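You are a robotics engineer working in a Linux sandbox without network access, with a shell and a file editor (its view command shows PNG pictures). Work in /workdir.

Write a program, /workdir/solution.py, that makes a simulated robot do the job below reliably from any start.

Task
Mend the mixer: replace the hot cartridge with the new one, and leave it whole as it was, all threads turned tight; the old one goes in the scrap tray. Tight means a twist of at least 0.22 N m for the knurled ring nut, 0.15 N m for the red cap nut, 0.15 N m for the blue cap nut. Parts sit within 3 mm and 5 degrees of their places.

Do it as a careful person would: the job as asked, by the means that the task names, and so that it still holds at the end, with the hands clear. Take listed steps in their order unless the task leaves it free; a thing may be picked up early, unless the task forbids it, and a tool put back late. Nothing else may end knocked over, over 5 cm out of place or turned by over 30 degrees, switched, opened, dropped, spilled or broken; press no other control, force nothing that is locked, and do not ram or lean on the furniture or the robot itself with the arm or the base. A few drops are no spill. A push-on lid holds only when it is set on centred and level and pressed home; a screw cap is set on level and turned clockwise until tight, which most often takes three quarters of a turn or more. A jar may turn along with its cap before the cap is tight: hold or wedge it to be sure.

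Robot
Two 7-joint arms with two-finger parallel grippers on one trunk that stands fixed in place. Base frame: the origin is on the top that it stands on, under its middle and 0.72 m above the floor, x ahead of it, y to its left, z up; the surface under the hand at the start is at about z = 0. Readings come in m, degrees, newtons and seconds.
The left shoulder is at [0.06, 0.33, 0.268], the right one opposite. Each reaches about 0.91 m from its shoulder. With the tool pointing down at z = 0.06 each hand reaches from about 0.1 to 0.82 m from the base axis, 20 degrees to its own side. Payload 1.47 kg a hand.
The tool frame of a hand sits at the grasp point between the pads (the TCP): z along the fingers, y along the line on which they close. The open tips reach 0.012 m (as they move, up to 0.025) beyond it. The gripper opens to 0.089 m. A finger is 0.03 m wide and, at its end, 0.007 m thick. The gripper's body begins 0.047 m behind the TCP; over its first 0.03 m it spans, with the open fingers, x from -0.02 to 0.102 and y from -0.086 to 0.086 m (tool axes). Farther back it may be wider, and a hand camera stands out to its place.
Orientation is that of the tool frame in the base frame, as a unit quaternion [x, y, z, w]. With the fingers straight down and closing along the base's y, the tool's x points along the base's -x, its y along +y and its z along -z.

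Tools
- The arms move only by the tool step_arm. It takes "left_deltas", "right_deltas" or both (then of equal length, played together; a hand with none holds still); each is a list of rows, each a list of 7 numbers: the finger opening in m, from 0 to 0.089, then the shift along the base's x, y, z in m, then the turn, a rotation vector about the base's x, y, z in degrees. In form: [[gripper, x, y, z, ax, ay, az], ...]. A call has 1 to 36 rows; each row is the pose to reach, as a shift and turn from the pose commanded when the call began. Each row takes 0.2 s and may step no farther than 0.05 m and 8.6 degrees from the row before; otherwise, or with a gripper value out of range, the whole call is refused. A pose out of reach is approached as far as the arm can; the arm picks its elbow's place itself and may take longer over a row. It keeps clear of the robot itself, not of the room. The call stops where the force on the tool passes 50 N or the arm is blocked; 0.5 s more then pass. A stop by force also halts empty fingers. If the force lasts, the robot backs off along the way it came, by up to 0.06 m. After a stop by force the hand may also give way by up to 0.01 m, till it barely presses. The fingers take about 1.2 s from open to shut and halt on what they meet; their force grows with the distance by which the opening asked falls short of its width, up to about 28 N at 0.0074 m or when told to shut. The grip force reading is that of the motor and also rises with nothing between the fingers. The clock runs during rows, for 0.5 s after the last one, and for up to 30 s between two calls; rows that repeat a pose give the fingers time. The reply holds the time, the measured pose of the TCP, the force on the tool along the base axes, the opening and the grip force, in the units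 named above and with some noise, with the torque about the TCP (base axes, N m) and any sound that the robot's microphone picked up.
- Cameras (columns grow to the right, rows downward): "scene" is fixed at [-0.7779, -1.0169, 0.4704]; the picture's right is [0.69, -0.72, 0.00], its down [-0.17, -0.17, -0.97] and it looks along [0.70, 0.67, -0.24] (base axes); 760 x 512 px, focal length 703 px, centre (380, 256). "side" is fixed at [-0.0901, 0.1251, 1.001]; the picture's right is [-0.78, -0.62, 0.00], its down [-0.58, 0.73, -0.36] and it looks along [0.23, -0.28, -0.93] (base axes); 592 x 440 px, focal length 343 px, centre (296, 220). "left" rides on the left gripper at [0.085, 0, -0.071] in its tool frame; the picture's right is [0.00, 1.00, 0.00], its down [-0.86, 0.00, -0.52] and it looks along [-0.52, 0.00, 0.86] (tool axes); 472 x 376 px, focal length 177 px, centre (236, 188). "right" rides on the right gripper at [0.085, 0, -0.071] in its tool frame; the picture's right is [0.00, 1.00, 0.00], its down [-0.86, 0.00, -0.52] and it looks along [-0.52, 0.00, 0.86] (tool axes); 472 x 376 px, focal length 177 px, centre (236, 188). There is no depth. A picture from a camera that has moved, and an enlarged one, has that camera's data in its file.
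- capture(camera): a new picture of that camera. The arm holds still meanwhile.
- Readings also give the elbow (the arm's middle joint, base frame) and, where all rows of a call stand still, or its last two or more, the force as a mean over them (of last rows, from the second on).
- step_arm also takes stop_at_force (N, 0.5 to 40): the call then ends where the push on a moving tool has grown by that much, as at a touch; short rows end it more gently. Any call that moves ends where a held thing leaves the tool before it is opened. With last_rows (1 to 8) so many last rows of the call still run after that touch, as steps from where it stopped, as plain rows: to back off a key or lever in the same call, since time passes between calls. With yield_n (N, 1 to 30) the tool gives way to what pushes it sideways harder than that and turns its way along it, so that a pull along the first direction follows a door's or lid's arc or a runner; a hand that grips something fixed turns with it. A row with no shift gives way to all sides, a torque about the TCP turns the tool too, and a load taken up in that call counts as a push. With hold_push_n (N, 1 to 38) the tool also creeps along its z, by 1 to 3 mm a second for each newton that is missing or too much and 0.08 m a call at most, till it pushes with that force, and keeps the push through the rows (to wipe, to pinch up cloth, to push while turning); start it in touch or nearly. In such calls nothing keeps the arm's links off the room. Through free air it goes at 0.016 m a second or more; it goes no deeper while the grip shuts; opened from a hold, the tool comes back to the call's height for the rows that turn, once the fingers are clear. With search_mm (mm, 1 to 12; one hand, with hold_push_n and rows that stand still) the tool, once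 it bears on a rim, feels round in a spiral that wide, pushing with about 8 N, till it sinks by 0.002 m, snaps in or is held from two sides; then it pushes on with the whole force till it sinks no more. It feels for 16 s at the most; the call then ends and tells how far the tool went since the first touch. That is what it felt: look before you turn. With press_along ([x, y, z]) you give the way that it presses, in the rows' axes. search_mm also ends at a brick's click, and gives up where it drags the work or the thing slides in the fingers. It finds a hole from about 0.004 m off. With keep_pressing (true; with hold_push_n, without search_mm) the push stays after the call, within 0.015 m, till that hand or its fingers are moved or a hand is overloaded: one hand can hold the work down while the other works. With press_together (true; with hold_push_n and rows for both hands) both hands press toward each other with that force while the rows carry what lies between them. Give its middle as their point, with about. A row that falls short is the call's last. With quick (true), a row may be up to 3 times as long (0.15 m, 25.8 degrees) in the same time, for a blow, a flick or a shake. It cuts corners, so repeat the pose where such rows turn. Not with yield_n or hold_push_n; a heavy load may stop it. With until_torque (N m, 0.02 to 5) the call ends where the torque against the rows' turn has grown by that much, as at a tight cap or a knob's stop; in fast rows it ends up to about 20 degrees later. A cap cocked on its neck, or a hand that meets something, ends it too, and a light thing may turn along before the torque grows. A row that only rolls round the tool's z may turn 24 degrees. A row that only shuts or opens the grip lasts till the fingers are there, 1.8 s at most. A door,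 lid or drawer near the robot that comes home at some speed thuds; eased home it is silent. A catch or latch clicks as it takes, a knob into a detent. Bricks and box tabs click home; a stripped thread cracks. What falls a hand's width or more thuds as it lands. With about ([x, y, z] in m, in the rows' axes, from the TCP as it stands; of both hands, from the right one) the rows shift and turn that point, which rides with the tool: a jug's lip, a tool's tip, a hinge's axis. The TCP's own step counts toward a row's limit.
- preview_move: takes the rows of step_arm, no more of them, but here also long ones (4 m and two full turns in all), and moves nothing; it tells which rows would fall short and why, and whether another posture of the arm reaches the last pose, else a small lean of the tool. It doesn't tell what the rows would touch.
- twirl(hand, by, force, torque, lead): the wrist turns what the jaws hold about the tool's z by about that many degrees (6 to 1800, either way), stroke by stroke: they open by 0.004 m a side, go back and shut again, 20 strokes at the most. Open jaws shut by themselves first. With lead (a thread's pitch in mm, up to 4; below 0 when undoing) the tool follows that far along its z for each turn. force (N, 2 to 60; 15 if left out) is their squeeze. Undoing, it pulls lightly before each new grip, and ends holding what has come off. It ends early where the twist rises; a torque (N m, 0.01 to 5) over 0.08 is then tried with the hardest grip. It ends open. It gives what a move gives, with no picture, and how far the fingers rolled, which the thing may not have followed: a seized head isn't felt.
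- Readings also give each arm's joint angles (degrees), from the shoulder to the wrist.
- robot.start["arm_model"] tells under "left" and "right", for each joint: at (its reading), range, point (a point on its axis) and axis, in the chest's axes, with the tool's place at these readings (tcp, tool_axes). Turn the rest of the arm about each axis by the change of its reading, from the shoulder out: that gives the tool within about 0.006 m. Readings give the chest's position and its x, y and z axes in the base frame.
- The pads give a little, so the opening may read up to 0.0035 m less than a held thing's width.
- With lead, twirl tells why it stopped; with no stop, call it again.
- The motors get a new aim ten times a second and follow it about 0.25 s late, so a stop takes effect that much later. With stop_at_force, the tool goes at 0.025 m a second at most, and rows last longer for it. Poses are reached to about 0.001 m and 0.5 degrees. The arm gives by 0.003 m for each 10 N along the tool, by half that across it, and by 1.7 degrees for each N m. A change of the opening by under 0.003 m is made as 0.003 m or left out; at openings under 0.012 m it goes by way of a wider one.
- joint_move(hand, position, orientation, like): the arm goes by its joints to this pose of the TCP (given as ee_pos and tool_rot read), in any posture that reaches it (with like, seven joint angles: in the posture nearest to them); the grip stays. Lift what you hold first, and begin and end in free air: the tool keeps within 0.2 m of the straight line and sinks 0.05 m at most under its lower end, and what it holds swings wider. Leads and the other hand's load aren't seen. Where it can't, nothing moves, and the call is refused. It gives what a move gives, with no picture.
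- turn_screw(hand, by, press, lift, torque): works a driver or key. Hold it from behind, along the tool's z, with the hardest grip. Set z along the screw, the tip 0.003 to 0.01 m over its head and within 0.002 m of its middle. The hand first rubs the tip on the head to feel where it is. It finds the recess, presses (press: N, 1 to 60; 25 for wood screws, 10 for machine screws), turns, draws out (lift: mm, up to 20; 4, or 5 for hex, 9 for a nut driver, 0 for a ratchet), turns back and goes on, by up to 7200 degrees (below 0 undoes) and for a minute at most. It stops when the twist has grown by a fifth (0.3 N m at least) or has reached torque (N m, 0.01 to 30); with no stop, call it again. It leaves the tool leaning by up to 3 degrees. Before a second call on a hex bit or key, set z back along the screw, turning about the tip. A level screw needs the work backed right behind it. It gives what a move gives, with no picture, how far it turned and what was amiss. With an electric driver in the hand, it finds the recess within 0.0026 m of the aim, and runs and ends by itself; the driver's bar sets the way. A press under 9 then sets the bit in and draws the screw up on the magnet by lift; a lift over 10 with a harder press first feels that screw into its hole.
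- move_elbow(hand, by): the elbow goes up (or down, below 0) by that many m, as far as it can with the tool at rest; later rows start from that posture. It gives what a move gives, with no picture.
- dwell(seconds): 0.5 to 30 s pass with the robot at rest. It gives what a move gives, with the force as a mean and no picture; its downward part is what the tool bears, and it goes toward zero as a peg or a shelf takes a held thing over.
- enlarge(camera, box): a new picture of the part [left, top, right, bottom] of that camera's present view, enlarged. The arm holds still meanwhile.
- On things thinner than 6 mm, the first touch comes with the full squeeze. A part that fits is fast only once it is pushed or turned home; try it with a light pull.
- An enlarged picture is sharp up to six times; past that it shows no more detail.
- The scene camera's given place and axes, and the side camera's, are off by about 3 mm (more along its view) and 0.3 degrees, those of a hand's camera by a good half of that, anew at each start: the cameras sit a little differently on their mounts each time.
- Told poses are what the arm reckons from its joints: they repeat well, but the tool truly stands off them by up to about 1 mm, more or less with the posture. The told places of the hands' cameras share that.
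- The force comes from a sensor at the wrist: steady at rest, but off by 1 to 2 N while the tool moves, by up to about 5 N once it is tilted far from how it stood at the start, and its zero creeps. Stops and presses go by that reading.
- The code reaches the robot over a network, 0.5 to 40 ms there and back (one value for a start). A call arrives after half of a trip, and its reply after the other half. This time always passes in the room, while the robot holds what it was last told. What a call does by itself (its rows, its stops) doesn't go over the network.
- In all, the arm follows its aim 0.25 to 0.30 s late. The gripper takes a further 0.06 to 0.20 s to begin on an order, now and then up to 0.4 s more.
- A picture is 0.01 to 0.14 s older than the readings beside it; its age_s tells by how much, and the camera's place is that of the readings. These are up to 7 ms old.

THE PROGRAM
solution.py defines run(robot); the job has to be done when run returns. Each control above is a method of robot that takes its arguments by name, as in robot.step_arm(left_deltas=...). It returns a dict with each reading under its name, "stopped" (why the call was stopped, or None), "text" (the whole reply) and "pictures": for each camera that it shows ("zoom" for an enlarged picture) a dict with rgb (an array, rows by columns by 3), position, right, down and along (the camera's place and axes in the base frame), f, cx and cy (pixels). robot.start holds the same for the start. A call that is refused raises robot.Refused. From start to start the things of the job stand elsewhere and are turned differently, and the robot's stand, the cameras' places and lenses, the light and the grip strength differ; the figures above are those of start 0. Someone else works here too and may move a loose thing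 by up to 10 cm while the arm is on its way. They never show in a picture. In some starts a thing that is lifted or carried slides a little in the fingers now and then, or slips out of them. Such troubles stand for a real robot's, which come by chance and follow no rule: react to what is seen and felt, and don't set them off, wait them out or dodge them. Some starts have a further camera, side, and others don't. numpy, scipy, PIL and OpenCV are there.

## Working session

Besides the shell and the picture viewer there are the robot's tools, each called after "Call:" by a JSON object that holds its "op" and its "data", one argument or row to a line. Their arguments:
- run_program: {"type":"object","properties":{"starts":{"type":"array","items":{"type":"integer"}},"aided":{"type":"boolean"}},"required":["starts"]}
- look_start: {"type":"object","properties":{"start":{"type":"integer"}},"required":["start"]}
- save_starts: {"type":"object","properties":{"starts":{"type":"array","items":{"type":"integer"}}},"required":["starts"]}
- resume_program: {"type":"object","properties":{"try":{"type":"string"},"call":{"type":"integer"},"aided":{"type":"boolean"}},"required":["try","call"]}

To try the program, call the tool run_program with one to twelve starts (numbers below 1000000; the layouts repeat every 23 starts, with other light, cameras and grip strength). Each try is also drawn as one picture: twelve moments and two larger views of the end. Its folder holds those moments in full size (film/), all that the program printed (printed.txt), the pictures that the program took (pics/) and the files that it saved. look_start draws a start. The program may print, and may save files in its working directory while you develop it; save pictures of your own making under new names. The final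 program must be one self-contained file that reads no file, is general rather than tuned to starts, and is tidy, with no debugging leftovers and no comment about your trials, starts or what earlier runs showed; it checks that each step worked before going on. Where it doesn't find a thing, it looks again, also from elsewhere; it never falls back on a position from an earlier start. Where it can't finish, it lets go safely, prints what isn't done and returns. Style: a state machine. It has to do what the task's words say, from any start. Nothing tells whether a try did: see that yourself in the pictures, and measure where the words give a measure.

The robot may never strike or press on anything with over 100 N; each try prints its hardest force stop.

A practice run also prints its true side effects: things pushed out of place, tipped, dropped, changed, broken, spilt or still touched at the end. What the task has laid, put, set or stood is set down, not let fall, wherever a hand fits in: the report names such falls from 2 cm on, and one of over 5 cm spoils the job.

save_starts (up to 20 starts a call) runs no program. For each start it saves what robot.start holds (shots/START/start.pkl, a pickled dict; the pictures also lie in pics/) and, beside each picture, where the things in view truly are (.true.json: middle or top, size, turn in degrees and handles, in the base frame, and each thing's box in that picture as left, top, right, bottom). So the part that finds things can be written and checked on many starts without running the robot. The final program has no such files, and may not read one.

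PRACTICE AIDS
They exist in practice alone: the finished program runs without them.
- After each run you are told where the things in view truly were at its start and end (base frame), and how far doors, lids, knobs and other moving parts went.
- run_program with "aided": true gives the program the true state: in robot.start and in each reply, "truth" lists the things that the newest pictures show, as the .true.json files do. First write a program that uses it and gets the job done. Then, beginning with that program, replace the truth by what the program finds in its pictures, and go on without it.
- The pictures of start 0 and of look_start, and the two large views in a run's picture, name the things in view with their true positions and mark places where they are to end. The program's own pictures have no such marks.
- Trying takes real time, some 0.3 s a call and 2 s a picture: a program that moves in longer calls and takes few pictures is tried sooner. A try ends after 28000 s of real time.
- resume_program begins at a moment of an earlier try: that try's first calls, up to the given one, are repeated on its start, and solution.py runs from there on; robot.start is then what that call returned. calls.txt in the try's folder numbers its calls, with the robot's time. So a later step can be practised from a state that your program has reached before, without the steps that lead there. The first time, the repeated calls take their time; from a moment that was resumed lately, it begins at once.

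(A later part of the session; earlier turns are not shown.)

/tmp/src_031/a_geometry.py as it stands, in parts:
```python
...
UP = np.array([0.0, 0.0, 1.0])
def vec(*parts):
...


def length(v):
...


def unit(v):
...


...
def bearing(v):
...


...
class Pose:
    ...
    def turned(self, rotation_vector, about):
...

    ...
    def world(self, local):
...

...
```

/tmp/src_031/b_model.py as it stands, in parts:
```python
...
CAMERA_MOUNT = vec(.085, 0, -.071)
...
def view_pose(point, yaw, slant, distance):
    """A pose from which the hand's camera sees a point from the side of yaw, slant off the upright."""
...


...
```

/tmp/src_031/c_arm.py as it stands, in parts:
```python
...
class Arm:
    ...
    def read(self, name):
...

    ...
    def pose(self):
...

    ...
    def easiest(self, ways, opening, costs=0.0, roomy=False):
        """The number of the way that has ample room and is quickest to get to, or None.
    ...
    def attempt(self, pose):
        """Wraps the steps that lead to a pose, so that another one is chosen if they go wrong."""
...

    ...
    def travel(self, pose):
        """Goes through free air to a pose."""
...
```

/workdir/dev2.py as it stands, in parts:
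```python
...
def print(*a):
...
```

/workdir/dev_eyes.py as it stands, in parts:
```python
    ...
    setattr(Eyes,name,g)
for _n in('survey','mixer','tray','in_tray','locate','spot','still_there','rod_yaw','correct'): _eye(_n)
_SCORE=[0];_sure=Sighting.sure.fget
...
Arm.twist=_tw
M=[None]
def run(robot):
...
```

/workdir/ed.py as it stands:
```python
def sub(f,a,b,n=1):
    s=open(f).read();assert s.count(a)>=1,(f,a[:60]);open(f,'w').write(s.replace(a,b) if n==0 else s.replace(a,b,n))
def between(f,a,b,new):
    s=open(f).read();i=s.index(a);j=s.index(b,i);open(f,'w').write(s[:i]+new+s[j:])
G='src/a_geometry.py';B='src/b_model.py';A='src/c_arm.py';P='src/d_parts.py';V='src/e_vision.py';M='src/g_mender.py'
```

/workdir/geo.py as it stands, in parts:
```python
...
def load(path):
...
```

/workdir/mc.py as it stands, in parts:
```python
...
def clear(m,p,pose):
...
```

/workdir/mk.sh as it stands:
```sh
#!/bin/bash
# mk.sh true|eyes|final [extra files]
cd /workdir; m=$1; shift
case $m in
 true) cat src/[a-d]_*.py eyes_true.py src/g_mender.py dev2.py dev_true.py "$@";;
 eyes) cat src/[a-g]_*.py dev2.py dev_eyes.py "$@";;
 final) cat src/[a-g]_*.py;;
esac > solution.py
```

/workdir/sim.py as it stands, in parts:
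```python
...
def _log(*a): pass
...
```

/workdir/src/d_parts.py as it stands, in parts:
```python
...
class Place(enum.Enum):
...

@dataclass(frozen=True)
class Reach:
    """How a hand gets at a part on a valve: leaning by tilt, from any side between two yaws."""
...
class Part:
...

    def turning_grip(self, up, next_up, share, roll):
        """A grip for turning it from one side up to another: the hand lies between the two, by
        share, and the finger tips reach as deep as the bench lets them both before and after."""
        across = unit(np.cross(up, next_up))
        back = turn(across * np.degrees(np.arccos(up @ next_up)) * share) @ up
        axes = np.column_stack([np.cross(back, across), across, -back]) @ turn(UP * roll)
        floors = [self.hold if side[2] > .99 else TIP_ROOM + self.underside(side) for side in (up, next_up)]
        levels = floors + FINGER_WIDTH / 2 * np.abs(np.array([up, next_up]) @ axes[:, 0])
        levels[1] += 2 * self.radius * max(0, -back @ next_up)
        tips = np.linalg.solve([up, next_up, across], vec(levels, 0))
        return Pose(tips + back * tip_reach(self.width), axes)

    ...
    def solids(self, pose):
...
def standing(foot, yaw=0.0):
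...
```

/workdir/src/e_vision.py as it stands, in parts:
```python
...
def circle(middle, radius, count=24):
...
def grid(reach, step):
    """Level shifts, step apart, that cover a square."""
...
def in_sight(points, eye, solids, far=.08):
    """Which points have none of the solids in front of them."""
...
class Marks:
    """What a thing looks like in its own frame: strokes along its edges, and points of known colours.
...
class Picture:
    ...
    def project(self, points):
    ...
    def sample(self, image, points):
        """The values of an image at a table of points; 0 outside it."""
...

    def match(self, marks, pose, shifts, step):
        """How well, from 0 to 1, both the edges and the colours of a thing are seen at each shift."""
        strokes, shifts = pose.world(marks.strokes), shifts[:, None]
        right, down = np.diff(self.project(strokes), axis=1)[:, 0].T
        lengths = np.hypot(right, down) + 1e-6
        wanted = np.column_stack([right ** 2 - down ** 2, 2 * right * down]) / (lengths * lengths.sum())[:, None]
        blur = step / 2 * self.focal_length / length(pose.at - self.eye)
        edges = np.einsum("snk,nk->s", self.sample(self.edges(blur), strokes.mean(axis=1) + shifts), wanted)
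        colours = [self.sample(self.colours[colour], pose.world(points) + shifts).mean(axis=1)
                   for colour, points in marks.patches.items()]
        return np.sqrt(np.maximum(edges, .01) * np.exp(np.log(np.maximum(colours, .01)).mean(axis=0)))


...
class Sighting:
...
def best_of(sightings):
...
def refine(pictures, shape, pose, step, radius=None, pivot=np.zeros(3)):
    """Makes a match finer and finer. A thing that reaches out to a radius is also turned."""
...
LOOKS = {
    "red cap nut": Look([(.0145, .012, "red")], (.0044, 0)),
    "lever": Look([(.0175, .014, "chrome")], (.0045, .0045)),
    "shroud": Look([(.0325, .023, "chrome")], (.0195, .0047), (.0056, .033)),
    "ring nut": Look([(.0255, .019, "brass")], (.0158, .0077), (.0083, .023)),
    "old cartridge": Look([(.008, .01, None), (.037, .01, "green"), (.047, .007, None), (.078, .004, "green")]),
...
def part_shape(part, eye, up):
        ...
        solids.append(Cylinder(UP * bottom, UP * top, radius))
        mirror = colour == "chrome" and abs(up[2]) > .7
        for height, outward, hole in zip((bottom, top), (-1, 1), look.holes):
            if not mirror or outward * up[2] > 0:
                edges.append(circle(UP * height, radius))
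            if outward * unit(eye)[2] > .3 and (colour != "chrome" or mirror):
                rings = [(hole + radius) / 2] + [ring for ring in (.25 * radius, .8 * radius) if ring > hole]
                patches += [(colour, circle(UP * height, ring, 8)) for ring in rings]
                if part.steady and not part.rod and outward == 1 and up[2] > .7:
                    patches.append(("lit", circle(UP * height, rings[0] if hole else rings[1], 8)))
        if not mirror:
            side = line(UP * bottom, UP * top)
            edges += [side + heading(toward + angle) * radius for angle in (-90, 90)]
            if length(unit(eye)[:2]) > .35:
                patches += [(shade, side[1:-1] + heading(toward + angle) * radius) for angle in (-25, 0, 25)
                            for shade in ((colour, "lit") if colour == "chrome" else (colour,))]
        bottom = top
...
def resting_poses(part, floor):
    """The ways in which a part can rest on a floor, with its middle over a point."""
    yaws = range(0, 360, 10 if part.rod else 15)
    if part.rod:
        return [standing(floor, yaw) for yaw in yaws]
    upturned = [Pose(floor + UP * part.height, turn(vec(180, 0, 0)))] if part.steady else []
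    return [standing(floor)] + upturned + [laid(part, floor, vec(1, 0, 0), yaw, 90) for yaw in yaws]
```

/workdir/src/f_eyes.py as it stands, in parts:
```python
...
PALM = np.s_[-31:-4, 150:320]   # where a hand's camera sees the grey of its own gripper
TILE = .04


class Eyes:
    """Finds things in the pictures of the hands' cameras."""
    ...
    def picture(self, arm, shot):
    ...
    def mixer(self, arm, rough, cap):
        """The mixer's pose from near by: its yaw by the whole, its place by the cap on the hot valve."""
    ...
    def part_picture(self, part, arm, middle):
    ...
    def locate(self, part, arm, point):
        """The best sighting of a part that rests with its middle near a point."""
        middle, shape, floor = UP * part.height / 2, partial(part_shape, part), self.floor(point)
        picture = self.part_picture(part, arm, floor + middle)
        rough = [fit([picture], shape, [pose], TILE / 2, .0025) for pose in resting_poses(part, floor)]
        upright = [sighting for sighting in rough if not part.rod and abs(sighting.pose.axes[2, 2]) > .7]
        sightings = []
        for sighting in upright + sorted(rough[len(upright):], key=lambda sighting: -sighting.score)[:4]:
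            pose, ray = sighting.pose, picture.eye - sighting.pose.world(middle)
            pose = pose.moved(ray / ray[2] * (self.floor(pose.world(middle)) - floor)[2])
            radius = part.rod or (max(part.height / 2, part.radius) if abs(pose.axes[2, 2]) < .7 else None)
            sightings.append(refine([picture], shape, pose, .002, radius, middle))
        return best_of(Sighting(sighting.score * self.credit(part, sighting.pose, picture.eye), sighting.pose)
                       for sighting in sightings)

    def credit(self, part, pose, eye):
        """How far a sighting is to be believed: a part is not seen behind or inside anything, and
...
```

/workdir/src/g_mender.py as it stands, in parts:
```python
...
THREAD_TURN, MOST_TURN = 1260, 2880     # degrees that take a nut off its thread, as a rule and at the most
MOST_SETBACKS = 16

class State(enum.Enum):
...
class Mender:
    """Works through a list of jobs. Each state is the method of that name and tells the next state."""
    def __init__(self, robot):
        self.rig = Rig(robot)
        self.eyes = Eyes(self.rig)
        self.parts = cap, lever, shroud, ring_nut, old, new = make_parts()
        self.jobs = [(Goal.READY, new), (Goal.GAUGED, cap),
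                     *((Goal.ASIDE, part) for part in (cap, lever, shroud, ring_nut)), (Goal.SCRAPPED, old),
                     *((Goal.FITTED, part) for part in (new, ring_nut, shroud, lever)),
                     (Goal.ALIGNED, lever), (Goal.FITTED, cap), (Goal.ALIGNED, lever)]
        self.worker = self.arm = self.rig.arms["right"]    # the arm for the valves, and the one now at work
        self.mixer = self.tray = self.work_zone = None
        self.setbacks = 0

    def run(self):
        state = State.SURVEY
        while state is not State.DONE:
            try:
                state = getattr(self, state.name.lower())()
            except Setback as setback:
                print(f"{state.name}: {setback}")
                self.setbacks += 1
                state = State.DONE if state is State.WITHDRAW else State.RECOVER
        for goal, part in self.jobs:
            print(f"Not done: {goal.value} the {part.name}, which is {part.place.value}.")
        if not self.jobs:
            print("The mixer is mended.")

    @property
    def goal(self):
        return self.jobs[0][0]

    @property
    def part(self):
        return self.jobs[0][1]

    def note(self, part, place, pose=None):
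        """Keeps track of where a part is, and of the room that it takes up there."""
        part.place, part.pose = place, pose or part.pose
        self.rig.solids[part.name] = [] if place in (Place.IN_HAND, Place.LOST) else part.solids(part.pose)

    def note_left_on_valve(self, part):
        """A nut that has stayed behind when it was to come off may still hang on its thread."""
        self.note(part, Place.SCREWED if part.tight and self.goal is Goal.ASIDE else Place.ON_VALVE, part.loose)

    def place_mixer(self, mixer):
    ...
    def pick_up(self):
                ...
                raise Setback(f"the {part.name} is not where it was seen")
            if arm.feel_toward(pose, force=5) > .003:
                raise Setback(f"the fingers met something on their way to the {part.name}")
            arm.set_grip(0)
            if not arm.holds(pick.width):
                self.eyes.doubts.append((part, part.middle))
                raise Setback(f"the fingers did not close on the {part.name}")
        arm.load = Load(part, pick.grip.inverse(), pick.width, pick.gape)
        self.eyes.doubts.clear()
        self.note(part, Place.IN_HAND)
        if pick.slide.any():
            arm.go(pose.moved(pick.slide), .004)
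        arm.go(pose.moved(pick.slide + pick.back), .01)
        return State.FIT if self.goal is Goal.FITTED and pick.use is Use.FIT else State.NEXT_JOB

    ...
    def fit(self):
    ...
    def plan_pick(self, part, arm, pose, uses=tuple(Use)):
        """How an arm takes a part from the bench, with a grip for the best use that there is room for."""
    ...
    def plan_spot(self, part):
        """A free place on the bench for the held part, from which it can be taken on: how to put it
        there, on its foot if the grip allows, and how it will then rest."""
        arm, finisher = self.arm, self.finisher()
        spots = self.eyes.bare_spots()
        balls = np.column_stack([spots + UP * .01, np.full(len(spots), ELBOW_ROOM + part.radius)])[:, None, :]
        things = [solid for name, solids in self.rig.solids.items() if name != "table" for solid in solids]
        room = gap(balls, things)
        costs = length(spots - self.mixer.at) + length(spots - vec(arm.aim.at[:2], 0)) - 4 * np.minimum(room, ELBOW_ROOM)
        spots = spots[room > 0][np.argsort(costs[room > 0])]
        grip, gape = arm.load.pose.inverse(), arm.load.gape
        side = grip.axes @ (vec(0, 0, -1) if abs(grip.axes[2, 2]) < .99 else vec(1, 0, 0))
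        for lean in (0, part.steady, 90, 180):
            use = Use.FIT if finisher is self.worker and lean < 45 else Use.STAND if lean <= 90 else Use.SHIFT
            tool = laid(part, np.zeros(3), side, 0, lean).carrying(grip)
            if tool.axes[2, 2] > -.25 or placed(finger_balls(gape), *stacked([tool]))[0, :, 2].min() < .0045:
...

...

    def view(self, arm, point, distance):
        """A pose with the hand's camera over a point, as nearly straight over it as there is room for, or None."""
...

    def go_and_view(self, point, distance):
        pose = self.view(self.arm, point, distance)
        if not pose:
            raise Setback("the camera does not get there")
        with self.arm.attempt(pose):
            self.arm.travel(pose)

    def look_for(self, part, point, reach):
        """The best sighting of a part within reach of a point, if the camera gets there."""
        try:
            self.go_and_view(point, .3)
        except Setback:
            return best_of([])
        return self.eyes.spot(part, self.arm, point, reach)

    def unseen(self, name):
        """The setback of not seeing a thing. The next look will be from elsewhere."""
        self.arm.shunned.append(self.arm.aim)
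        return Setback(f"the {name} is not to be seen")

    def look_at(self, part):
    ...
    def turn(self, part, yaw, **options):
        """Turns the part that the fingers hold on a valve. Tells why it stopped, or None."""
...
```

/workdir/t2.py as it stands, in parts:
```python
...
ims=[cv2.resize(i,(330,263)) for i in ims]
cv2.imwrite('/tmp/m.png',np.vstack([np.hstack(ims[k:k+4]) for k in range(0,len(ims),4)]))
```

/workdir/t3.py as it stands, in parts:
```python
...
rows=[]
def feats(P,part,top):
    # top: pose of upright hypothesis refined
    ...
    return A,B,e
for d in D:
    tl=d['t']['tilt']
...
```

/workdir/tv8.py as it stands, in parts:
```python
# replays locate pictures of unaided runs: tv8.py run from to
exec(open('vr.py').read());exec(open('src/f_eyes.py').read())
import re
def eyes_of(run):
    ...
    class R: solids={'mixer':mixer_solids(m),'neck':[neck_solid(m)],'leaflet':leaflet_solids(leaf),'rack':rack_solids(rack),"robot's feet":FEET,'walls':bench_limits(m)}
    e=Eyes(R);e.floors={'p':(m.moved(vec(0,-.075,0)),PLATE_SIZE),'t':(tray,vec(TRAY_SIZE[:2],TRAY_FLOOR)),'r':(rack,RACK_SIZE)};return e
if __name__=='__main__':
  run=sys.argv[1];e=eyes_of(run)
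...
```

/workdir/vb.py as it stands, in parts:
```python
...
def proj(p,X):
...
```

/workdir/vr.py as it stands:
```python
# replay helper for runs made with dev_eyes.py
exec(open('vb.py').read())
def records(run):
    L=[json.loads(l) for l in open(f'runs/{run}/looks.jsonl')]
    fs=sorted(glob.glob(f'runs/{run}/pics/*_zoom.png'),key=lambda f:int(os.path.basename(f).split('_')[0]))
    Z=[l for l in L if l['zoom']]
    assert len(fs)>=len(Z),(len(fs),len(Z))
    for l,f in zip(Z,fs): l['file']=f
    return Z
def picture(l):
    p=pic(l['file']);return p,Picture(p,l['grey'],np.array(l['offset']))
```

```bash
cd /workdir && cat > t4.py <<'E'
exec(open('tv8.py').read().split("if __name__")[0])
src=open('t3.py').read();exec(src[src.index('def feats'):src.index('for d in D')])
def floor_edge(P,part,top):
    foot=LOOKS[part.name].holes[0];depth=LOOKS[part.name].inner[1]
    return max(P.match(Marks([circle(UP*(part.height-depth),foot*k)],[('x',circle(UP*0,.001))]),top,grid(.0005,.0005),.0004).max()**2 for k in(.97,1,1.03))
run='033_start116';e=eyes_of(run);ims=[];part=PARTS['shroud']
for l in records(run):
    if l['tag']!='locate shroud': continue
    p,P=picture(l);P.colours['x']=np.ones_like(P.colours['red'])
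    d=np.array(p['along'])+np.array(p['right'])*(236-p['cx'])/p['f']+np.array(p['down'])*(188-p['cy'])/p['f'];c=P.eye+d*(part.height/2-P.eye[2])/d[2]
    sh=partial(part_shape,part);f=c*(1,1,0)
    S=[refine([P],sh,fit([P],sh,[pose],.02,.0025).pose,.002) for pose in (standing(f),Pose(f+UP*part.height,turn(vec(180,0,0))))]
    b=best_of(S)
    if b.score<.5: continue
    top=standing(vec(b.pose.at[:2],0));A,B,ed=feats(P,part,top);fe=floor_edge(P,part,top)
    uv=proj(p,top.at+UP*.036).astype(int);im=cv2.resize(np.pad(p['rgb'],((200,200),(200,200),(0,0)))[uv[1]+80:uv[1]+320,uv[0]+80:uv[0]+320,::-1].copy(),(130,130))
    for k,t in enumerate((f'{S[0].score:.2f} {S[1].score:.2f}',f'e{ed:.2f} f{fe:.2f}')): cv2.putText(im,t,(2,12+112*k),0,.42,(0,255,255),1)
    ims.append((ed,im))
ims=[i for _,i in sorted(ims,key=lambda x:x[0])];print(len(ims));ims=ims[::max(1,len(ims)//40)][:50]
while len(ims)%10: ims.append(ims[0]*0)
cv2.imwrite('/tmp/m.png',np.vstack([np.hstack(ims[k:k+10]) for k in range(0,len(ims),10)]))
E
python3 t4.py
```

```text
84
```

View /tmp/m.png

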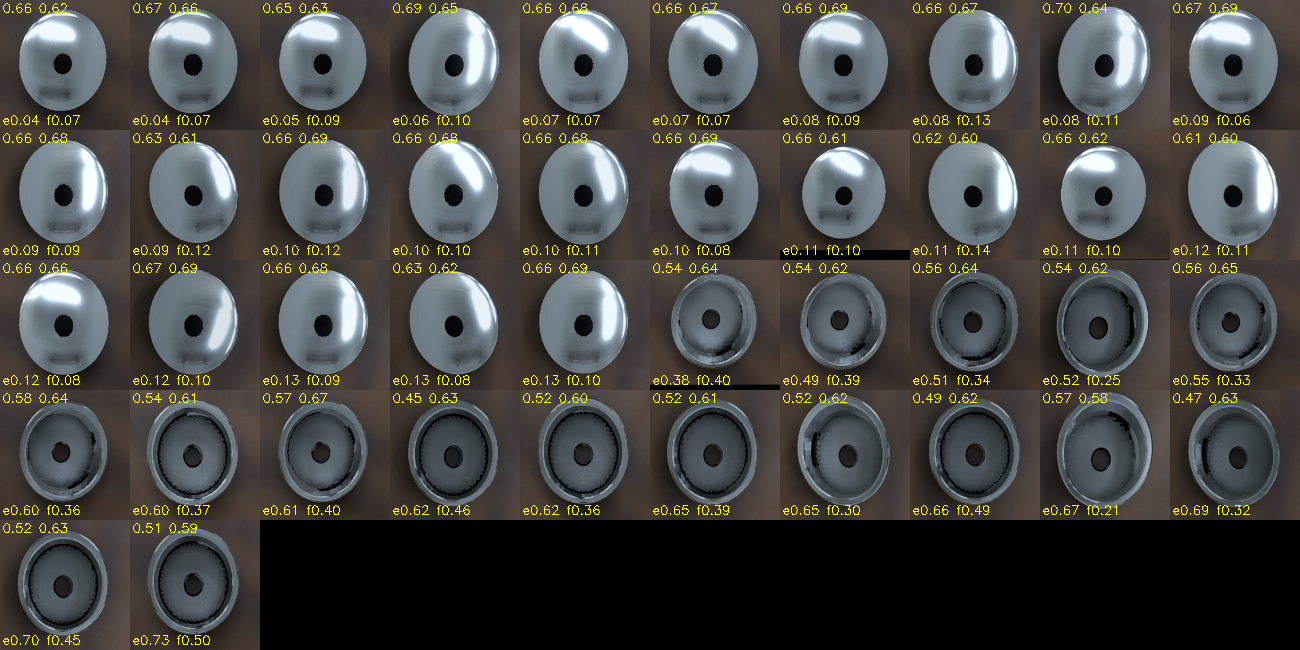

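```bash
cd /workdir && cp -r src /tmp/src_033 && sed -n 1,135p src/a_geometry.py | grep -nE "def (turned|apart|moved|toward|carrying|heading|bearing|wrap)" -A5 | head -70
```

```text
34:def heading(yaw):
35-    """The level unit vector at this angle from the base's x."""
36-    return vec(np.cos(np.radians(yaw)), np.sin(np.radians(yaw)), 0)
37-
38-
39:def bearing(v):
40-    return np.degrees(np.arctan2(v[..., 1], v[..., 0]))
41-
42-
43:def wrap(angle):
44-    return (angle + 180.0) % 360.0 - 180.0
45-
46-
47-def turn(rotation_vector):
48-    return Rotation.from_rotvec(rotation_vector, degrees=True).as_matrix()
--
66:    def moved(self, shift):
67-        return Pose(self.at + shift, self.axes)
68-
69-    def raised(self, height):
70-        return self.moved(UP * height)
71-
72:    def turned(self, rotation_vector, about):
73-        rotation = turn(rotation_vector)
74-        return Pose(about + rotation @ (self.at - about), rotation @ self.axes)
75-
76:    def toward(self, other, share):
77-        rotation = turn(turn_between(self.axes, other.axes) * share)
78-        return Pose(self.at + (other.at - self.at) * share, rotation @ self.axes)
79-
80:    def apart(self, other):
81-        """How far off another pose is, with a degree counted as a millimetre."""
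82-        return np.hypot(length(other.at - self.at), length(turn_between(self.axes, other.axes)) / 1000)
83-
84-    def world(self, local):
85-        return self.at + local @ self.axes.T
--
90:    def carrying(self, other):
91-        """The pose of something that has the other pose in this frame."""
92-        return Pose(self.world(other.at), self.axes @ other.axes)
93-
94-    def inverse(self):
95-        return Pose(-self.at @ self.axes, self.axes.T)
```

```bash
cd /workdir && python3 - <<'E'
from ed import *
F='src/f_eyes.py'
between(V,"    def match(self, marks","@dataclass(frozen=True)\nclass Sighting",'''    def clarity(self, strokes, pose, shifts, step):
        """How clearly, up to 1, each stroke is seen as an edge at each shift; and its share of their length."""
        strokes = pose.world(strokes)
        right, down = np.diff(self.project(strokes), axis=1)[:, 0].T
        lengths = np.hypot(right, down) + 1e-6
        wanted = np.column_stack([right ** 2 - down ** 2, 2 * right * down]) / lengths[:, None] ** 2
        blur = step / 2 * self.focal_length / length(pose.at - self.eye)
        seen = self.sample(self.edges(blur), strokes.mean(axis=1) + shifts[:, None])
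        return np.einsum("snk,nk->sn", seen, wanted), lengths / lengths.sum()

    def match(self, marks, pose, shifts, step):
        """How well, from 0 to 1, both the edges and the colours of a thing are seen at each shift."""
        edges = np.dot(*self.clarity(marks.strokes, pose, shifts, step))
        colours = [self.sample(self.colours[colour], pose.world(points) + shifts[:, None]).mean(axis=1)
                   for colour, points in marks.patches.items()]
        return np.sqrt(np.maximum(edges, .01) * np.exp(np.log(np.maximum(colours, .01)).mean(axis=0)))

    def shows_ring(self, pose, radius):
        """How clearly the greater part of a round edge is seen."""
        rings = [Marks([circle(np.zeros(3), radius + error, 36)], []).strokes for error in (-.0003, 0, .0003)]
        return max(np.median(self.clarity(ring, pose, grid(.0005, .0005), .0005)[0], axis=1).max() for ring in rings)


''')
sub(V,"if part.steady and not part.rod and outward == 1","if part.cupped and outward == 1")
sub(V,"""    upturned = [Pose(floor + UP * part.height, turn(vec(180, 0, 0)))] if part.steady else []""","""    upturned = [part.reversed(standing(floor))] if part.cupped else []""")
sub(P,"""    def turning_grip(self""",'''    @property
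    def cupped(self):
        """Whether it looks alike both ways round, but for the mouth in its foot."""
        return bool(self.steady) and not self.rod

    def reversed(self, pose):
        """The same pose, end for end."""
        return pose.turned(pose.axes[:, 1] * 180, pose.world(UP * self.height / 2))

    def turning_grip(self''')
sub(F,"""        return best_of(Sighting(sighting.score * self.credit(part, sighting.pose, picture.eye), sighting.pose)
                       for sighting in sightings)
""",'''        best = best_of(Sighting(sighting.score * self.credit(part, sighting.pose, picture.eye), sighting.pose)
                       for sighting in sightings)
        return Sighting(best.score, self.right_way_round(part, picture, best.pose)) if part.cupped else best

    def right_way_round(self, part, picture, pose):
        """Tells the ends of a cupped part apart by the mouth in its foot. In doubt, it points as it did."""
        middle, lies = UP * part.height / 2, abs(pose.axes[2, 2]) < .7
        poses = [refine([picture], partial(part_shape, part), end, .001, part.radius * lies, middle).pose
                 for end in (pose, part.reversed(pose))]
        toward = unit(picture.eye - pose.world(middle))
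        foot_first, top_first = sorted(poses, key=lambda end: end.axes[:, 2] @ toward)
        expected = top_first.axes[:, 2] @ part.pose.axes[:, 2]
        if top_first.axes[:, 2] @ toward < END_ON:
            return top_first if expected > 0 else foot_first
        mouth = picture.shows_ring(foot_first, LOOKS[part.name].holes[0])
        return foot_first if mouth > MOUTH + .08 * expected else top_first

    def end_on(self, part, arm):
        """The pose of a cupped part, the right way round, from a look at one of its ends."""
        return self.right_way_round(part, self.part_picture(part, arm, part.middle), part.pose)
''')
sub(F,"TILE = .04\n","""TILE = .04
END_ON = .55                    # the least cosine at which the end of a part is seen well
MOUTH = .3                      # a ring that is clearer than this is the mouth in its foot
""")
between(M,"    def view(self, arm, point","    def go_and_view",'''    def view(self, arm, point, distance, sides=tuple(product(range(0, 360, 20), (0, 25, 50)))):
        """A pose with the hand's camera on one of the sides (yaw, slant) of a point, or None.

        It is as nearly straight over the point as there is room for.
        """
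        for far in (distance, distance + .1):
            poses = [view_pose(point, yaw, slant, far) for yaw, slant in sides]
            best = arm.easiest([[pose] for pose in poses], arm.opening, roomy=True,
                               costs=np.array([slant / 2000 for _, slant in sides]))
            if best is not None:
                return poses[best]
        return None

''')
sub(M,"""        if not pose:
            raise self.unseen(part.name)

    # Handling""",'''        if not pose:
            raise self.unseen(part.name)
        if part.cupped and abs(pose.axes[2, 2]) < .7:
            self.look_at_end(part)

    def look_at_end(self, part):
        """Makes sure which way round a lying part is, if the camera gets a clear view of an end."""
        sides = [(bearing(part.pose.axes[:, 2]) + end + off, 50) for end in (0, 180) for off in (0, -15, 15, -30, 30)]
        screens = [solid for name, solids in self.rig.solids.items() if name != part.name for solid in solids]
        sides = [(yaw, slant) for yaw, slant in sides
                 if in_sight(part.middle[None], view_pose(part.middle, yaw, slant, .2).world(CAMERA_MOUNT), screens)]
        pose = sides and self.view(self.arm, part.middle, .2, sides)
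        if pose:
            with self.arm.attempt(pose):
                self.arm.travel(pose)
            self.note(part, part.place, self.eyes.end_on(part, self.arm))

    # Handling''')
# bounds on handling
sub(M,"MOST_SETBACKS = 16","MOST_SETBACKS, MOST_STEPS = 16, 160     # in one job, and in all")
sub(M,"        self.setbacks = 0\n\n    def run","        self.setbacks = self.steps = 0\n        self.vacated = []       # where parts have been picked up in this job\n\n    def run")
sub(M,"""        self.setbacks = 0
        for arm in self.rig.arms.values():
            arm.shunned.clear()
        return State.NEXT_JOB""","""        self.setbacks, self.vacated = 0, []
        for arm in self.rig.arms.values():
            arm.shunned.clear()
        return State.NEXT_JOB""")
sub(M,"""        if not self.jobs:
            return State.WITHDRAW
        goal, part""","""        self.steps += 1
        if not self.jobs or self.steps > MOST_STEPS:
            return State.WITHDRAW
        goal, part""")
sub(M,"""        self.eyes.doubts.clear()
        self.note(part, Place.IN_HAND)""","""        self.eyes.doubts.clear()
        self.vacated.append(part.middle * (1, 1, 0))
        self.note(part, Place.IN_HAND)""")
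sub(M,"""        spots = spots[room > 0][np.argsort""","""        costs += sum(length(spots - point) < .035 for point in self.vacated)
        spots = spots[room > 0][np.argsort""")
E
cat > t5.py <<'E'
exec(open('tv8.py').read().split("if __name__")[0])
import pickle
D=pickle.load(open('/tmp/ds.pkl','rb'));e=Eyes(None);R={}
_s=Picture.shows_ring;last=[None]
def sr(s,*a): last[0]=_s(s,*a);return last[0]
Picture.shows_ring=sr
for d in D:
    part=PARTS[d['name']];p,P=picture(d)
    if P.eye[2]>.33: continue
    tl=d['t']['tilt'];c=vec(d['t']['centre'])
    if 30<tl<150: continue
    pose=standing(c-UP*part.height/2);part.pose=pose;last[0]=None
    pose=refine([P],partial(part_shape,part),pose if tl<90 else part.reversed(pose),.002).pose
    e.right_way_round(part,P,pose)
    if last[0] is not None: R.setdefault((d['name'],tl>90),[]).append(last[0])
part=PARTS['shroud'];part.pose=standing(vec(0,0,0))
for l in records('033_start116'):
    if l['tag']!='locate shroud': continue
    p,P=picture(l)
    d=np.array(p['along'])+np.array(p['right'])*(236-p['cx'])/p['f']+np.array(p['down'])*(188-p['cy'])/p['f'];c=P.eye+d*(part.height/2-P.eye[2])/d[2]
    sh=partial(part_shape,part);f=standing(c*(1,1,0))
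    b=best_of(refine([P],sh,fit([P],sh,[pose],.02,.0025).pose,.002) for pose in (f,part.reversed(f)))
    if b.score>.5: e.right_way_round(part,P,b.pose);R.setdefault(('116',last[0]>.25),[]).append(last[0])
for k,v in sorted(R.items()): print(k,len(v),np.percentile(v,[0,10,50,90,100]).round(2))
E
python3 t5.py
```

```text
('116', np.False_) 50 [0.   0.   0.01 0.01 0.01]
('116', np.True_) 34 [0.35 0.43 0.55 0.61 0.68]
('red cap nut', False) 90 [-0.01 -0.    0.01  0.02  0.08]
('red cap nut', True) 12 [0.53 0.59 0.65 0.71 0.72]
('ring nut', False) 75 [0.   0.   0.01 0.02 0.05]
('ring nut', True) 16 [0.41 0.45 0.59 0.66 0.73]
('shroud', False) 60 [0.   0.   0.03 0.12 0.26]
('shroud', True) 3 [0.49 0.55 0.75 0.8  0.81]
```

```bash
cd /workdir && python3 - <<'E'
from ed import *
sub('src/f_eyes.py',"MOUTH = .3                      #","MOUTH = .26                     #")
sub('dev_eyes.py',"'rod_yaw','correct')","'rod_yaw','correct','end_on')")
sub('dev_eyes.py',"M=[None]","""_sr=Picture.shows_ring
def _sr2(s,*a):
    v=_sr(s,*a);_log('   mouth %.2f'%v);return v
Picture.shows_ring=_sr2
M=[None]""")
E
cat > dev_flip.py <<'E'
# forces misreadings of the cupped parts, to exercise turning them over
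_la=Mender.look_at;_FL={}
_pu=Mender.pick_up;_IN=[False]
def _pu2(self):
    _IN[0]=True
    try: return _pu(self)
    finally: _IN[0]=False
Mender.pick_up=_pu2
def _la2(self,part):
    _la(self,part)
    if not(part.cupped and _IN[0]): return
    k=_FL.get(part.name,0);lim=1+int(abs(self.mixer.at[0]*1e5)+len(part.name))%2
    if k<lim:
        p=part.reversed(part.pose)
        if self.plan_pick(part,self.arm,p):
            _FL[part.name]=k+1;self.note(part,part.place,p);_log('!! FORCED flip',part.name,k)
Mender.look_at=_la2
E
./mk.sh eyes dev_flip.py
```

```text
(no output)
```

Call:
{"op": "run_program", "data": {
  "starts": [116,119,128,129,130,138],
  "aided": true
}}

```text
start 116: the program ran to its end; ended at 1095 s after 521 calls; force stops 0; side effects: none; picture: runs/034_start116/film.png
truly, at the start (base frame, m): new cartridge middle [0.082, -0.02, 0.047], turned 99.0 degrees; chrome shroud middle [0.065, -0.075, 0.062], turned -90.0 degrees; tap lever middle [0.043, -0.075, 0.089], turned -90.0 degrees; chrome shroud middle [0.065, -0.225, 0.062], turned -90.0 degrees; tap lever middle [0.043, -0.225, 0.089], turned -90.0 degrees; red cap nut middle [0.065, -0.075, 0.106], turned -90.0 degrees; blue cap nut middle [0.065, -0.225, 0.106], turned -90.0 degrees; scrap top [0.235, -0.45, 0.004], turned -90.0 degrees; leaflet middle [0.414, -0.081, 0.133], turned -73.0 degrees; scrap tray middle [0.235, -0.45, 0.015], turned -90.0 degrees
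truly, at the end (base frame, m): new cartridge middle [0.065, -0.075, 0.069], turned -52.0 degrees; chrome shroud middle [0.065, -0.076, 0.062], turned 68.0 degrees; tap lever middle [0.043, -0.075, 0.089], turned -89.0 degrees; chrome shroud middle [0.065, -0.225, 0.062], turned -90.0 degrees; tap lever middle [0.043, -0.225, 0.089], turned -90.0 degrees; red cap nut middle [0.065, -0.075, 0.106], turned -85.0 degrees; blue cap nut middle [0.065, -0.225, 0.106], turned -90.0 degrees; hot cartridge middle [0.238, -0.456, 0.014], turned -164.0 degrees; scrap top [0.235, -0.45, 0.004], turned -90.0 degrees
PICK_UP: the ring nut is not where it was seen
PICK_UP: the shroud is not where it was seen
PICK_UP: the red cap nut is not where it was seen
The mixer is mended.

start 119: the program ran to its end; ended at 1103 s after 545 calls; force stops 0; side effects: none; picture: runs/034_start119/film.png
truly, at the start (base frame, m): new cartridge middle [0.382, 0.404, 0.039], turned -113.0 degrees; chrome shroud middle [0.065, 0.225, 0.062], turned -90.0 degrees; tap lever middle [0.043, 0.225, 0.089], turned -90.0 degrees; chrome shroud middle [0.065, 0.075, 0.062], turned -90.0 degrees; tap lever middle [0.043, 0.075, 0.089], turned -90.0 degrees; red cap nut middle [0.065, 0.225, 0.106], turned -90.0 degrees; blue cap nut middle [0.065, 0.075, 0.106], turned -90.0 degrees; scrap top [0.235, -0.15, 0.004], turned -90.0 degrees; leaflet middle [0.424, 0.103, 0.133], turned -91.0 degrees; scrap tray middle [0.235, -0.15, 0.015], turned -90.0 degrees
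truly, at the end (base frame, m): new cartridge middle [0.065, 0.225, 0.069], turned 18.0 degrees; chrome shroud middle [0.066, 0.226, 0.062], turned -150.0 degrees; tap lever middle [0.044, 0.226, 0.089], turned -91.0 degrees; chrome shroud middle [0.065, 0.075, 0.062], turned -90.0 degrees; tap lever middle [0.043, 0.075, 0.089], turned -90.0 degrees; red cap nut middle [0.065, 0.225, 0.106], turned 68.0 degrees; blue cap nut middle [0.065, 0.075, 0.106], turned -90.0 degrees; hot cartridge middle [0.242, -0.154, 0.014], turned -150.0 degrees; scrap top [0.235, -0.15, 0.004], turned -90.0 degrees; scrap tray middle [0.235, -0.15, 0.015], turned -90.0 degrees
PICK_UP: the ring nut is not where it was seen
solution.py:1012: RuntimeWarning: Mean of empty slice.
  return np.sqrt(np.maximum(edges, .01) * np.exp(np.log(np.maximum(colours, .01)).mean(axis=0)))
  ret = ret.dtype.type(ret / rcount)
PICK_UP: the shroud is not where it was seen
PICK_UP: the red cap nut is not where it was seen
PICK_UP: the fingers did not close on the red cap nut
The mixer is mended.

start 128: the program ran to its end; ended at 1183 s after 586 calls; force stops 0; side effects: none; picture: runs/034_start128/film.png
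truly, at the start (base frame, m): new cartridge middle [0.204, 0.319, 0.039], turned 93.0 degrees; chrome shroud middle [0.065, 0.225, 0.062], turned -90.0 degrees; tap lever middle [0.043, 0.225, 0.089], turned -90.0 degrees; chrome shroud middle [0.065, 0.075, 0.062], turned -90.0 degrees; tap lever middle [0.043, 0.075, 0.089], turned -90.0 degrees; red cap nut middle [0.065, 0.225, 0.106], turned -90.0 degrees; blue cap nut middle [0.065, 0.075, 0.106], turned -90.0 degrees; scrap top [0.235, -0.15, 0.004], turned -90.0 degrees; leaflet middle [0.42, 0.212, 0.133], turned -93.0 degrees; scrap tray middle [0.235, -0.15, 0.015], turned -90.0 degrees
truly, at the end (base frame, m): new cartridge middle [0.065, 0.225, 0.069], turned 41.0 degrees; chrome shroud middle [0.066, 0.225, 0.062], turned 23.0 degrees; tap lever middle [0.044, 0.226, 0.089], turned -92.0 degrees; chrome shroud middle [0.065, 0.075, 0.062], turned -90.0 degrees; tap lever middle [0.043, 0.075, 0.089], turned -90.0 degrees; red cap nut middle [0.065, 0.225, 0.106], turned 31.0 degrees; blue cap nut middle [0.065, 0.075, 0.106], turned -90.0 degrees; hot cartridge middle [0.243, -0.156, 0.014], turned -150.0 degrees; scrap top [0.235, -0.15, 0.004], turned -90.0 degrees; scrap tray middle [0.235, -0.15, 0.015], turned -90.0 degrees
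PICK_UP: the ring nut slipped from the fingers
PICK_UP: the red cap nut is not where it was seen
The mixer is mended.

start 129: the program ran to its end; ended at 1400 s after 723 calls; force stops 0; side effects: none; picture: runs/034_start129/film.png
truly, at the start (base frame, m): new cartridge middle [0.113, 0.124, 0.047], turned 97.0 degrees; chrome shroud middle [0.065, 0.225, 0.062], turned -90.0 degrees; tap lever middle [0.043, 0.225, 0.089], turned -90.0 degrees; chrome shroud middle [0.065, 0.075, 0.062], turned -90.0 degrees; tap lever middle [0.043, 0.075, 0.089], turned -90.0 degrees; red cap nut middle [0.065, 0.225, 0.106], turned -90.0 degrees; blue cap nut middle [0.065, 0.075, 0.106], turned -90.0 degrees; scrap top [0.235, -0.15, 0.004], turned -90.0 degrees; leaflet middle [0.412, 0.115, 0.133], turned -88.0 degrees; scrap tray middle [0.235, -0.15, 0.015], turned -90.0 degrees
truly, at the end (base frame, m): new cartridge middle [0.065, 0.225, 0.069], turned 141.0 degrees; chrome shroud middle [0.065, 0.225, 0.062], turned -98.0 degrees; tap lever middle [0.044, 0.226, 0.089], turned -92.0 degrees; chrome shroud middle [0.065, 0.075, 0.062], turned -90.0 degrees; tap lever middle [0.043, 0.075, 0.089], turned -90.0 degrees; red cap nut middle [0.065, 0.225, 0.106], turned 63.0 degrees; blue cap nut middle [0.065, 0.075, 0.106], turned -90.0 degrees; hot cartridge middle [0.242, -0.155, 0.014], turned -150.0 degrees; scrap top [0.235, -0.15, 0.004], turned -90.0 degrees; scrap tray middle [0.235, -0.15, 0.015], turned -90.0 degrees
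SET_DOWN: the lever slipped from the fingers
FIT: the new cartridge slipped from the fingers
PICK_UP: the ring nut is not where it was seen
PICK_UP: the fingers met something on their way to the lever
PICK_UP: the lever slipped from the fingers
PICK_UP: the lever slipped from the fingers
PICK_UP: the red cap nut is not where it was seen
The mixer is mended.

start 130: the program ran to its end; ended at 960 s after 442 calls; force stops 0; side effects: none; picture: runs/034_start130/film.png
truly, at the start (base frame, m): new cartridge middle [0.168, 0.09, 0.039], turned 26.0 degrees; chrome shroud middle [0.065, -0.075, 0.062], turned -90.0 degrees; tap lever middle [0.043, -0.075, 0.089], turned -90.0 degrees; chrome shroud middle [0.065, -0.225, 0.062], turned -90.0 degrees; tap lever middle [0.043, -0.225, 0.089], turned -90.0 degrees; red cap nut middle [0.065, -0.075, 0.106], turned -90.0 degrees; blue cap nut middle [0.065, -0.225, 0.106], turned -90.0 degrees; scrap top [0.235, -0.45, 0.004], turned -90.0 degrees; leaflet middle [0.422, -0.043, 0.133], turned -73.0 degrees; scrap tray middle [0.235, -0.45, 0.015], turned -90.0 degrees
truly, at the end (base frame, m): new cartridge middle [0.065, -0.075, 0.069], turned -130.0 degrees; chrome shroud middle [0.065, -0.076, 0.062], turned -116.0 degrees; tap lever middle [0.043, -0.076, 0.089], turned -89.0 degrees; chrome shroud middle [0.065, -0.225, 0.062], turned -90.0 degrees; tap lever middle [0.043, -0.225, 0.089], turned -90.0 degrees; red cap nut middle [0.065, -0.075, 0.106], turned 6.0 degrees; blue cap nut middle [0.065, -0.225, 0.106], turned -90.0 degrees; hot cartridge middle [0.238, -0.455, 0.014], turned -164.0 degrees; scrap top [0.235, -0.45, 0.004], turned -90.0 degrees
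PICK_UP: the ring nut is not where it was seen
PICK_UP: the red cap nut is not where it was seen
PICK_UP: the red cap nut is not where it was seen
The mixer is mended.

start 138: the program ran to its end; ended at 3380 s after 1113 calls; force stops 0; side effects: none; picture: runs/034_start138/film.png
truly, at the start (base frame, m): new cartridge middle [0.063, 0.123, 0.039], turned 151.0 degrees; chrome shroud middle [0.065, -0.075, 0.062], turned -90.0 degrees; tap lever middle [0.043, -0.075, 0.089], turned -90.0 degrees; chrome shroud middle [0.065, -0.225, 0.062], turned -90.0 degrees; tap lever middle [0.043, -0.225, 0.089], turned -90.0 degrees; red cap nut middle [0.065, -0.075, 0.106], turned -90.0 degrees; blue cap nut middle [0.065, -0.225, 0.106], turned -90.0 degrees; scrap top [0.235, -0.45, 0.004], turned -90.0 degrees; leaflet middle [0.388, -0.09, 0.133], turned -96.0 degrees; scrap tray middle [0.235, -0.45, 0.015], turned -90.0 degrees
truly, at the end (base frame, m): new cartridge middle [0.065, -0.075, 0.078], turned 75.0 degrees; chrome shroud middle [0.32, 0.32, 0.018], turned -2.0 degrees; tap lever middle [0.354, 0.199, 0.009], turned -15.0 degrees; chrome shroud middle [0.065, -0.225, 0.062], turned -90.0 degrees; tap lever middle [0.043, -0.225, 0.089], turned -90.0 degrees; knurled ring nut middle [0.066, -0.075, 0.066], turned 60.0 degrees; red cap nut middle [0.2, -0.08, 0.008], turned 142.0 degrees; blue cap nut middle [0.065, -0.225, 0.106], turned -90.0 degrees; hot cartridge middle [0.237, -0.453, 0.014], turned -166.0 degrees; scrap top [0.235, -0.45, 0.004], turned -90.0 degrees
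PICK_UP: the ring nut is not where it was seen
SET_DOWN: the ring nut slipped from the fingers
TIGHTEN: the ring nut does not come tight
TIGHTEN: the ring nut does not come tight
TIGHTEN: the ring nut does not come tight
TIGHTEN: the ring nut does not come tight
TIGHTEN: the ring nut does not come tight
TIGHTEN: the ring nut does not come tight
TIGHTEN: the ring nut does not come tight
TIGHTEN: the ring nut does not come tight
TIGHTEN: the ring nut does not come tight
TIGHTEN: the ring nut does not come tight
TIGHTEN: the ring nut does not come tight
TIGHTEN: the ring nut does not come tight
TIGHTEN: the ring nut does not come tight
TIGHTEN: the ring nut does not come tight
TIGHTEN: the ring nut does not come tight
Not done: fit the ring nut, which is on the valve.
Not done: fit the shroud, which is on the bench.
Not done: fit the lever, which is on the bench.
Not done: straighten the lever, which is on the bench.
Not done: fit the red cap nut, which is on the bench.
Not done: straighten the lever, which is on the bench.
```

```bash
cd /workdir; awk '/@ lift_off old cartridge/,/@ scrap/' runs/034_start138/log.txt | cut -c1-135; awk '/@ fit new cartridge/,/@ pick_up ring/' runs/034_start138/log.txt | cut -c1-150;  awk '/@ fit ring nut/,/@ tighten/' runs/034_start138/log.txt | cut -c1-150
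```

```text
@ lift_off old cartridge call 181 t=446.4 cpu=32
  #182 step_1 l t=448.1 p=[0.3601, 0.209, 0.1426] F=[-0.4, 0.0, -0.3] Mz=0.01 o=0.0213 g=0.1 q=[20, -22, 2, 153, 1, 48, 1]   
  #183 joint l t=451.4 p=[0.2873, 0.2122, 0.4072] F=[-0.5, 0.0, -0.3] Mz=0.02 o=0.0213 g=0.0 q=[29, -44, -3, 125, 2, 95, 4]   
  #184 joint l t=453.4 p=[0.0649, -0.0759, 0.1521] F=[-0.5, 0.2, 0.1] Mz=0.02 o=0.0213 g=0.0 q=[86, -6, 3, 137, 0, 49, 34]   
  #185 step_12 l t=456.4 p=[0.065, -0.0752, 0.105] F=[-0.4, -0.1, -0.1] Mz=0.03 o=0.0213 g=0.1 q=[85, -1, 4, 140, 0, 41, 35] {'stop_a':
  #186 step_4 l t=458.4 p=[0.065, -0.0752, 0.1051] F=[-0.4, 0.0, 0.0] Mz=0.05 o=0.0076 g=27.8 q=[85, -1, 4, 140, 0, 40, 35]   
  #187 step_3 l t=459.6 p=[0.065, -0.0747, 0.1052] F=[-0.2, -4.5, -10.9] Mz=0.02 o=0.0076 g=27.8 q=[85, -1, 4, 141, 0, 40, 35]   
  #188 step_3 l t=460.8 p=[0.0648, -0.0735, 0.1067] F=[-1.2, -4.0, -16.4] Mz=0.02 o=0.0076 g=27.9 q=[85, -1, 4, 140, 0, 41, 34]   
  #189 step_3 l t=462.0 p=[0.0651, -0.0752, 0.1139] F=[-0.7, 1.8, -15.6] Mz=0.02 o=0.0076 g=27.7 q=[85, -2, 4, 139, 0, 43, 34]   
  #190 step_3 l t=463.2 p=[0.065, -0.0762, 0.126] F=[-0.6, 1.8, -11.5] Mz=0.02 o=0.0076 g=27.9 q=[85, -3, 4, 139, 0, 45, 34]   
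  #191 step_3 l t=464.4 p=[0.0652, -0.0767, 0.1325] F=[-0.5, 0.2, -0.9] Mz=0.02 o=0.0076 g=27.8 q=[85, -4, 4, 138, 0, 46, 34]   
  #192 step_2 l t=465.4 p=[0.0652, -0.0768, 0.1328] F=[-0.1, 0.4, -1.4] Mz=0.02 o=0.0076 g=27.7 q=[85, -4, 4, 138, 0, 46, 34]   
  #193 step_3 l t=466.6 p=[0.0651, -0.0751, 0.1519] F=[-0.4, 0.5, -1.0] Mz=0.02 o=0.0076 g=27.8 q=[85, -6, 5, 137, 1, 49, 34]   
@ scrap old cartridge call 193 t=466.6 cpu=34
@ fit new cartridge call 216 t=502.5 cpu=36
  #217 joint l t=504.4 p=[0.1308, -0.0626, 0.1563] F=[-0.2, 0.2, -1.2] Mz=0.03 o=0.0076 g=28.1 q=[76, -11, 4, 143, 0, 43, 97]   
  #218 joint l t=506.4 p=[0.0651, -0.0754, 0.1522] F=[-0.5, -0.1, -0.7] Mz=0.02 o=0.0076 g=27.8 q=[83, -6, 6, 137, 1, 49, 34]   
  #219 step_13 l t=508.5 p=[0.0654, -0.0758, 0.1302] F=[-0.5, 0.1, -1.3] Mz=0.03 o=0.0076 g=27.5 q=[83, -4, 6, 139, 1, 45, 34] {'stop_a': 4} stopped i
  #220 step_8 l t=509.5 p=[0.0653, -0.0751, 0.1271] F=[-0.5, -1.7, -7.9] Mz=0.03 o=0.0076 g=27.5 q=[83, -4, 6, 139, 1, 45, 34] {'stop_a': 4} stopped i
  #221 step_7 l t=510.7 p=[0.0653, -0.0758, 0.127] F=[0.1, -0.8, -1.8] Mz=0.02 o=0.0076 g=28.3 q=[83, -4, 6, 139, 1, 45, 34] {'stop_a': 4} stopped in 
  #222 step_3 l t=511.9 p=[0.0654, -0.0763, 0.1269] F=[-0.1, 3.7, 7.3] Mz=0.03 o=0.0076 g=27.7 q=[83, -3, 7, 139, 1, 45, 34]   
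  #223 step_3 l t=513.1 p=[0.0656, -0.077, 0.1266] F=[1.0, 2.4, 11.9] Mz=0.02 o=0.0076 g=27.9 q=[82, -3, 7, 139, 1, 44, 34]   
  #224 step_3 l t=514.2 p=[0.0663, -0.0776, 0.124] F=[0.8, 1.6, 13.6] Mz=0.03 o=0.0076 g=27.7 q=[82, -3, 7, 139, 1, 44, 34]   
  #225 step_3 l t=515.4 p=[0.0663, -0.0771, 0.1209] F=[0.5, 0.2, 14.5] Mz=0.02 o=0.0076 g=27.7 q=[82, -3, 7, 140, 0, 43, 34]   
  #226 step_3 l t=516.6 p=[0.0669, -0.0777, 0.1195] F=[0.9, 1.4, 20.4] Mz=0.03 o=0.0076 g=27.7 q=[82, -3, 7, 140, 0, 42, 34]   
  #227 step_3 l t=517.8 p=[0.0669, -0.078, 0.1165] F=[2.0, 1.6, 21.0] Mz=0.02 o=0.0076 g=28.0 q=[82, -2, 7, 140, 0, 42, 34]   
  #228 step_3 l t=519.0 p=[0.0674, -0.0778, 0.1156] F=[0.9, 4.8, 27.7] Mz=0.02 o=0.0076 g=27.4 q=[82, -2, 7, 140, 0, 41, 34]   
  #229 step_3 l t=520.2 p=[0.0675, -0.0776, 0.1153] F=[0.8, 6.1, 34.1] Mz=0.02 o=0.0076 g=27.8 q=[82, -2, 7, 140, 0, 41, 34]   
  #230 step_3 l t=521.5 p=[0.0673, -0.0772, 0.1147] F=[0.3, 6.2, 39.1] Mz=0.03 o=0.0076 g=28.3 q=[82, -3, 7, 141, 0, 40, 34]   
  #231 step_2 l t=522.5 p=[0.0672, -0.0769, 0.1146] F=[-0.4, 0.6, -0.2] Mz=0.05 o=0.0076 g=28.1 q=[82, -3, 7, 141, 0, 40, 34]   
  #232 step_1 l t=523.6 p=[0.0671, -0.0772, 0.115] F=[-0.6, -0.2, -0.2] Mz=0.03 o=0.0163 g=0.1 q=[82, -3, 7, 141, 0, 40, 34]   
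  #233 step_2 l t=524.6 p=[0.0671, -0.0773, 0.152] F=[-0.1, 0.0, -0.7] Mz=0.02 o=0.0163 g=0.0 q=[82, -7, 8, 138, 1, 47, 34]   
@ pick_up ring nut call 233 t=524.6 cpu=36
@ fit ring nut call 370 t=732.5 cpu=60
  #371 joint l t=737.3 p=[0.3243, 0.2419, 0.1683] F=[-0.1, 0.5, -1.6] Mz=0.02 o=0.038 g=26.7 q=[14, -18, 1, 144, 4, 73, 40]   
  #372 joint l t=739.1 p=[0.1655, 0.0798, 0.1791] F=[0.4, 0.2, -1.6] Mz=0.02 o=0.038 g=27.3 q=[59, -15, 3, 140, 7, 80, 22]   
  #373 joint l t=740.4 p=[0.0657, -0.0806, 0.1566] F=[0.1, 0.1, -1.6] Mz=0.0 o=0.038 g=27.1 q=[81, 3, 7, 124, 2, 65, 10]   
  #374 step_20 l t=742.7 p=[0.0665, -0.0805, 0.1306] F=[0.5, 0.4, -0.7] Mz=0.01 o=0.038 g=27.2 q=[80, 5, 8, 126, 2, 60, 10] {'stop_a': 4} stopped in r
  #375 step_14 l t=743.7 p=[0.0664, -0.0803, 0.1301] F=[0.4, 0.4, -1.8] Mz=0.02 o=0.038 g=26.9 q=[80, 5, 8, 126, 2, 60, 10] {'stop_a': 4} stopped in r
  #376 step_2 l t=757.8 p=[0.0651, -0.0803, 0.0874] F=[-0.2, 0.9, -1.3] Mz=0.01 o=0.038 g=26.7 q=[79, 10, 9, 128, 1, 55, 10] {'hold_p': 8, 'search': 4
  #377 step_3 l t=758.7 p=[0.0654, -0.0807, 0.0881] F=[-0.8, 1.2, -1.3] Mz=-0.01 o=0.0376 g=26.8 q=[79, 10, 9, 128, 1, 55, 10] {'stop_a': 4} stopped i
  #378 step_3 l t=759.7 p=[0.0655, -0.0809, 0.0861] F=[-0.4, 1.6, -0.8] Mz=0.01 o=0.0376 g=26.6 q=[79, 10, 9, 128, 1, 54, 10] {'stop_a': 4} stopped in
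  #379 step_3 l t=760.8 p=[0.0656, -0.0809, 0.086] F=[-0.2, 1.2, -0.8] Mz=0.01 o=0.0376 g=26.7 q=[79, 10, 9, 128, 1, 54, 10] {'stop_a': 4} stopped in 
  #380 step_1 l t=761.8 p=[0.0656, -0.0809, 0.086] F=[0.0, 0.5, -0.8] Mz=0.01 o=0.0471 g=0.0 q=[79, 10, 9, 128, 1, 54, 10]   
@ tighten ring nut call 380 t=761.8 cpu=63
```

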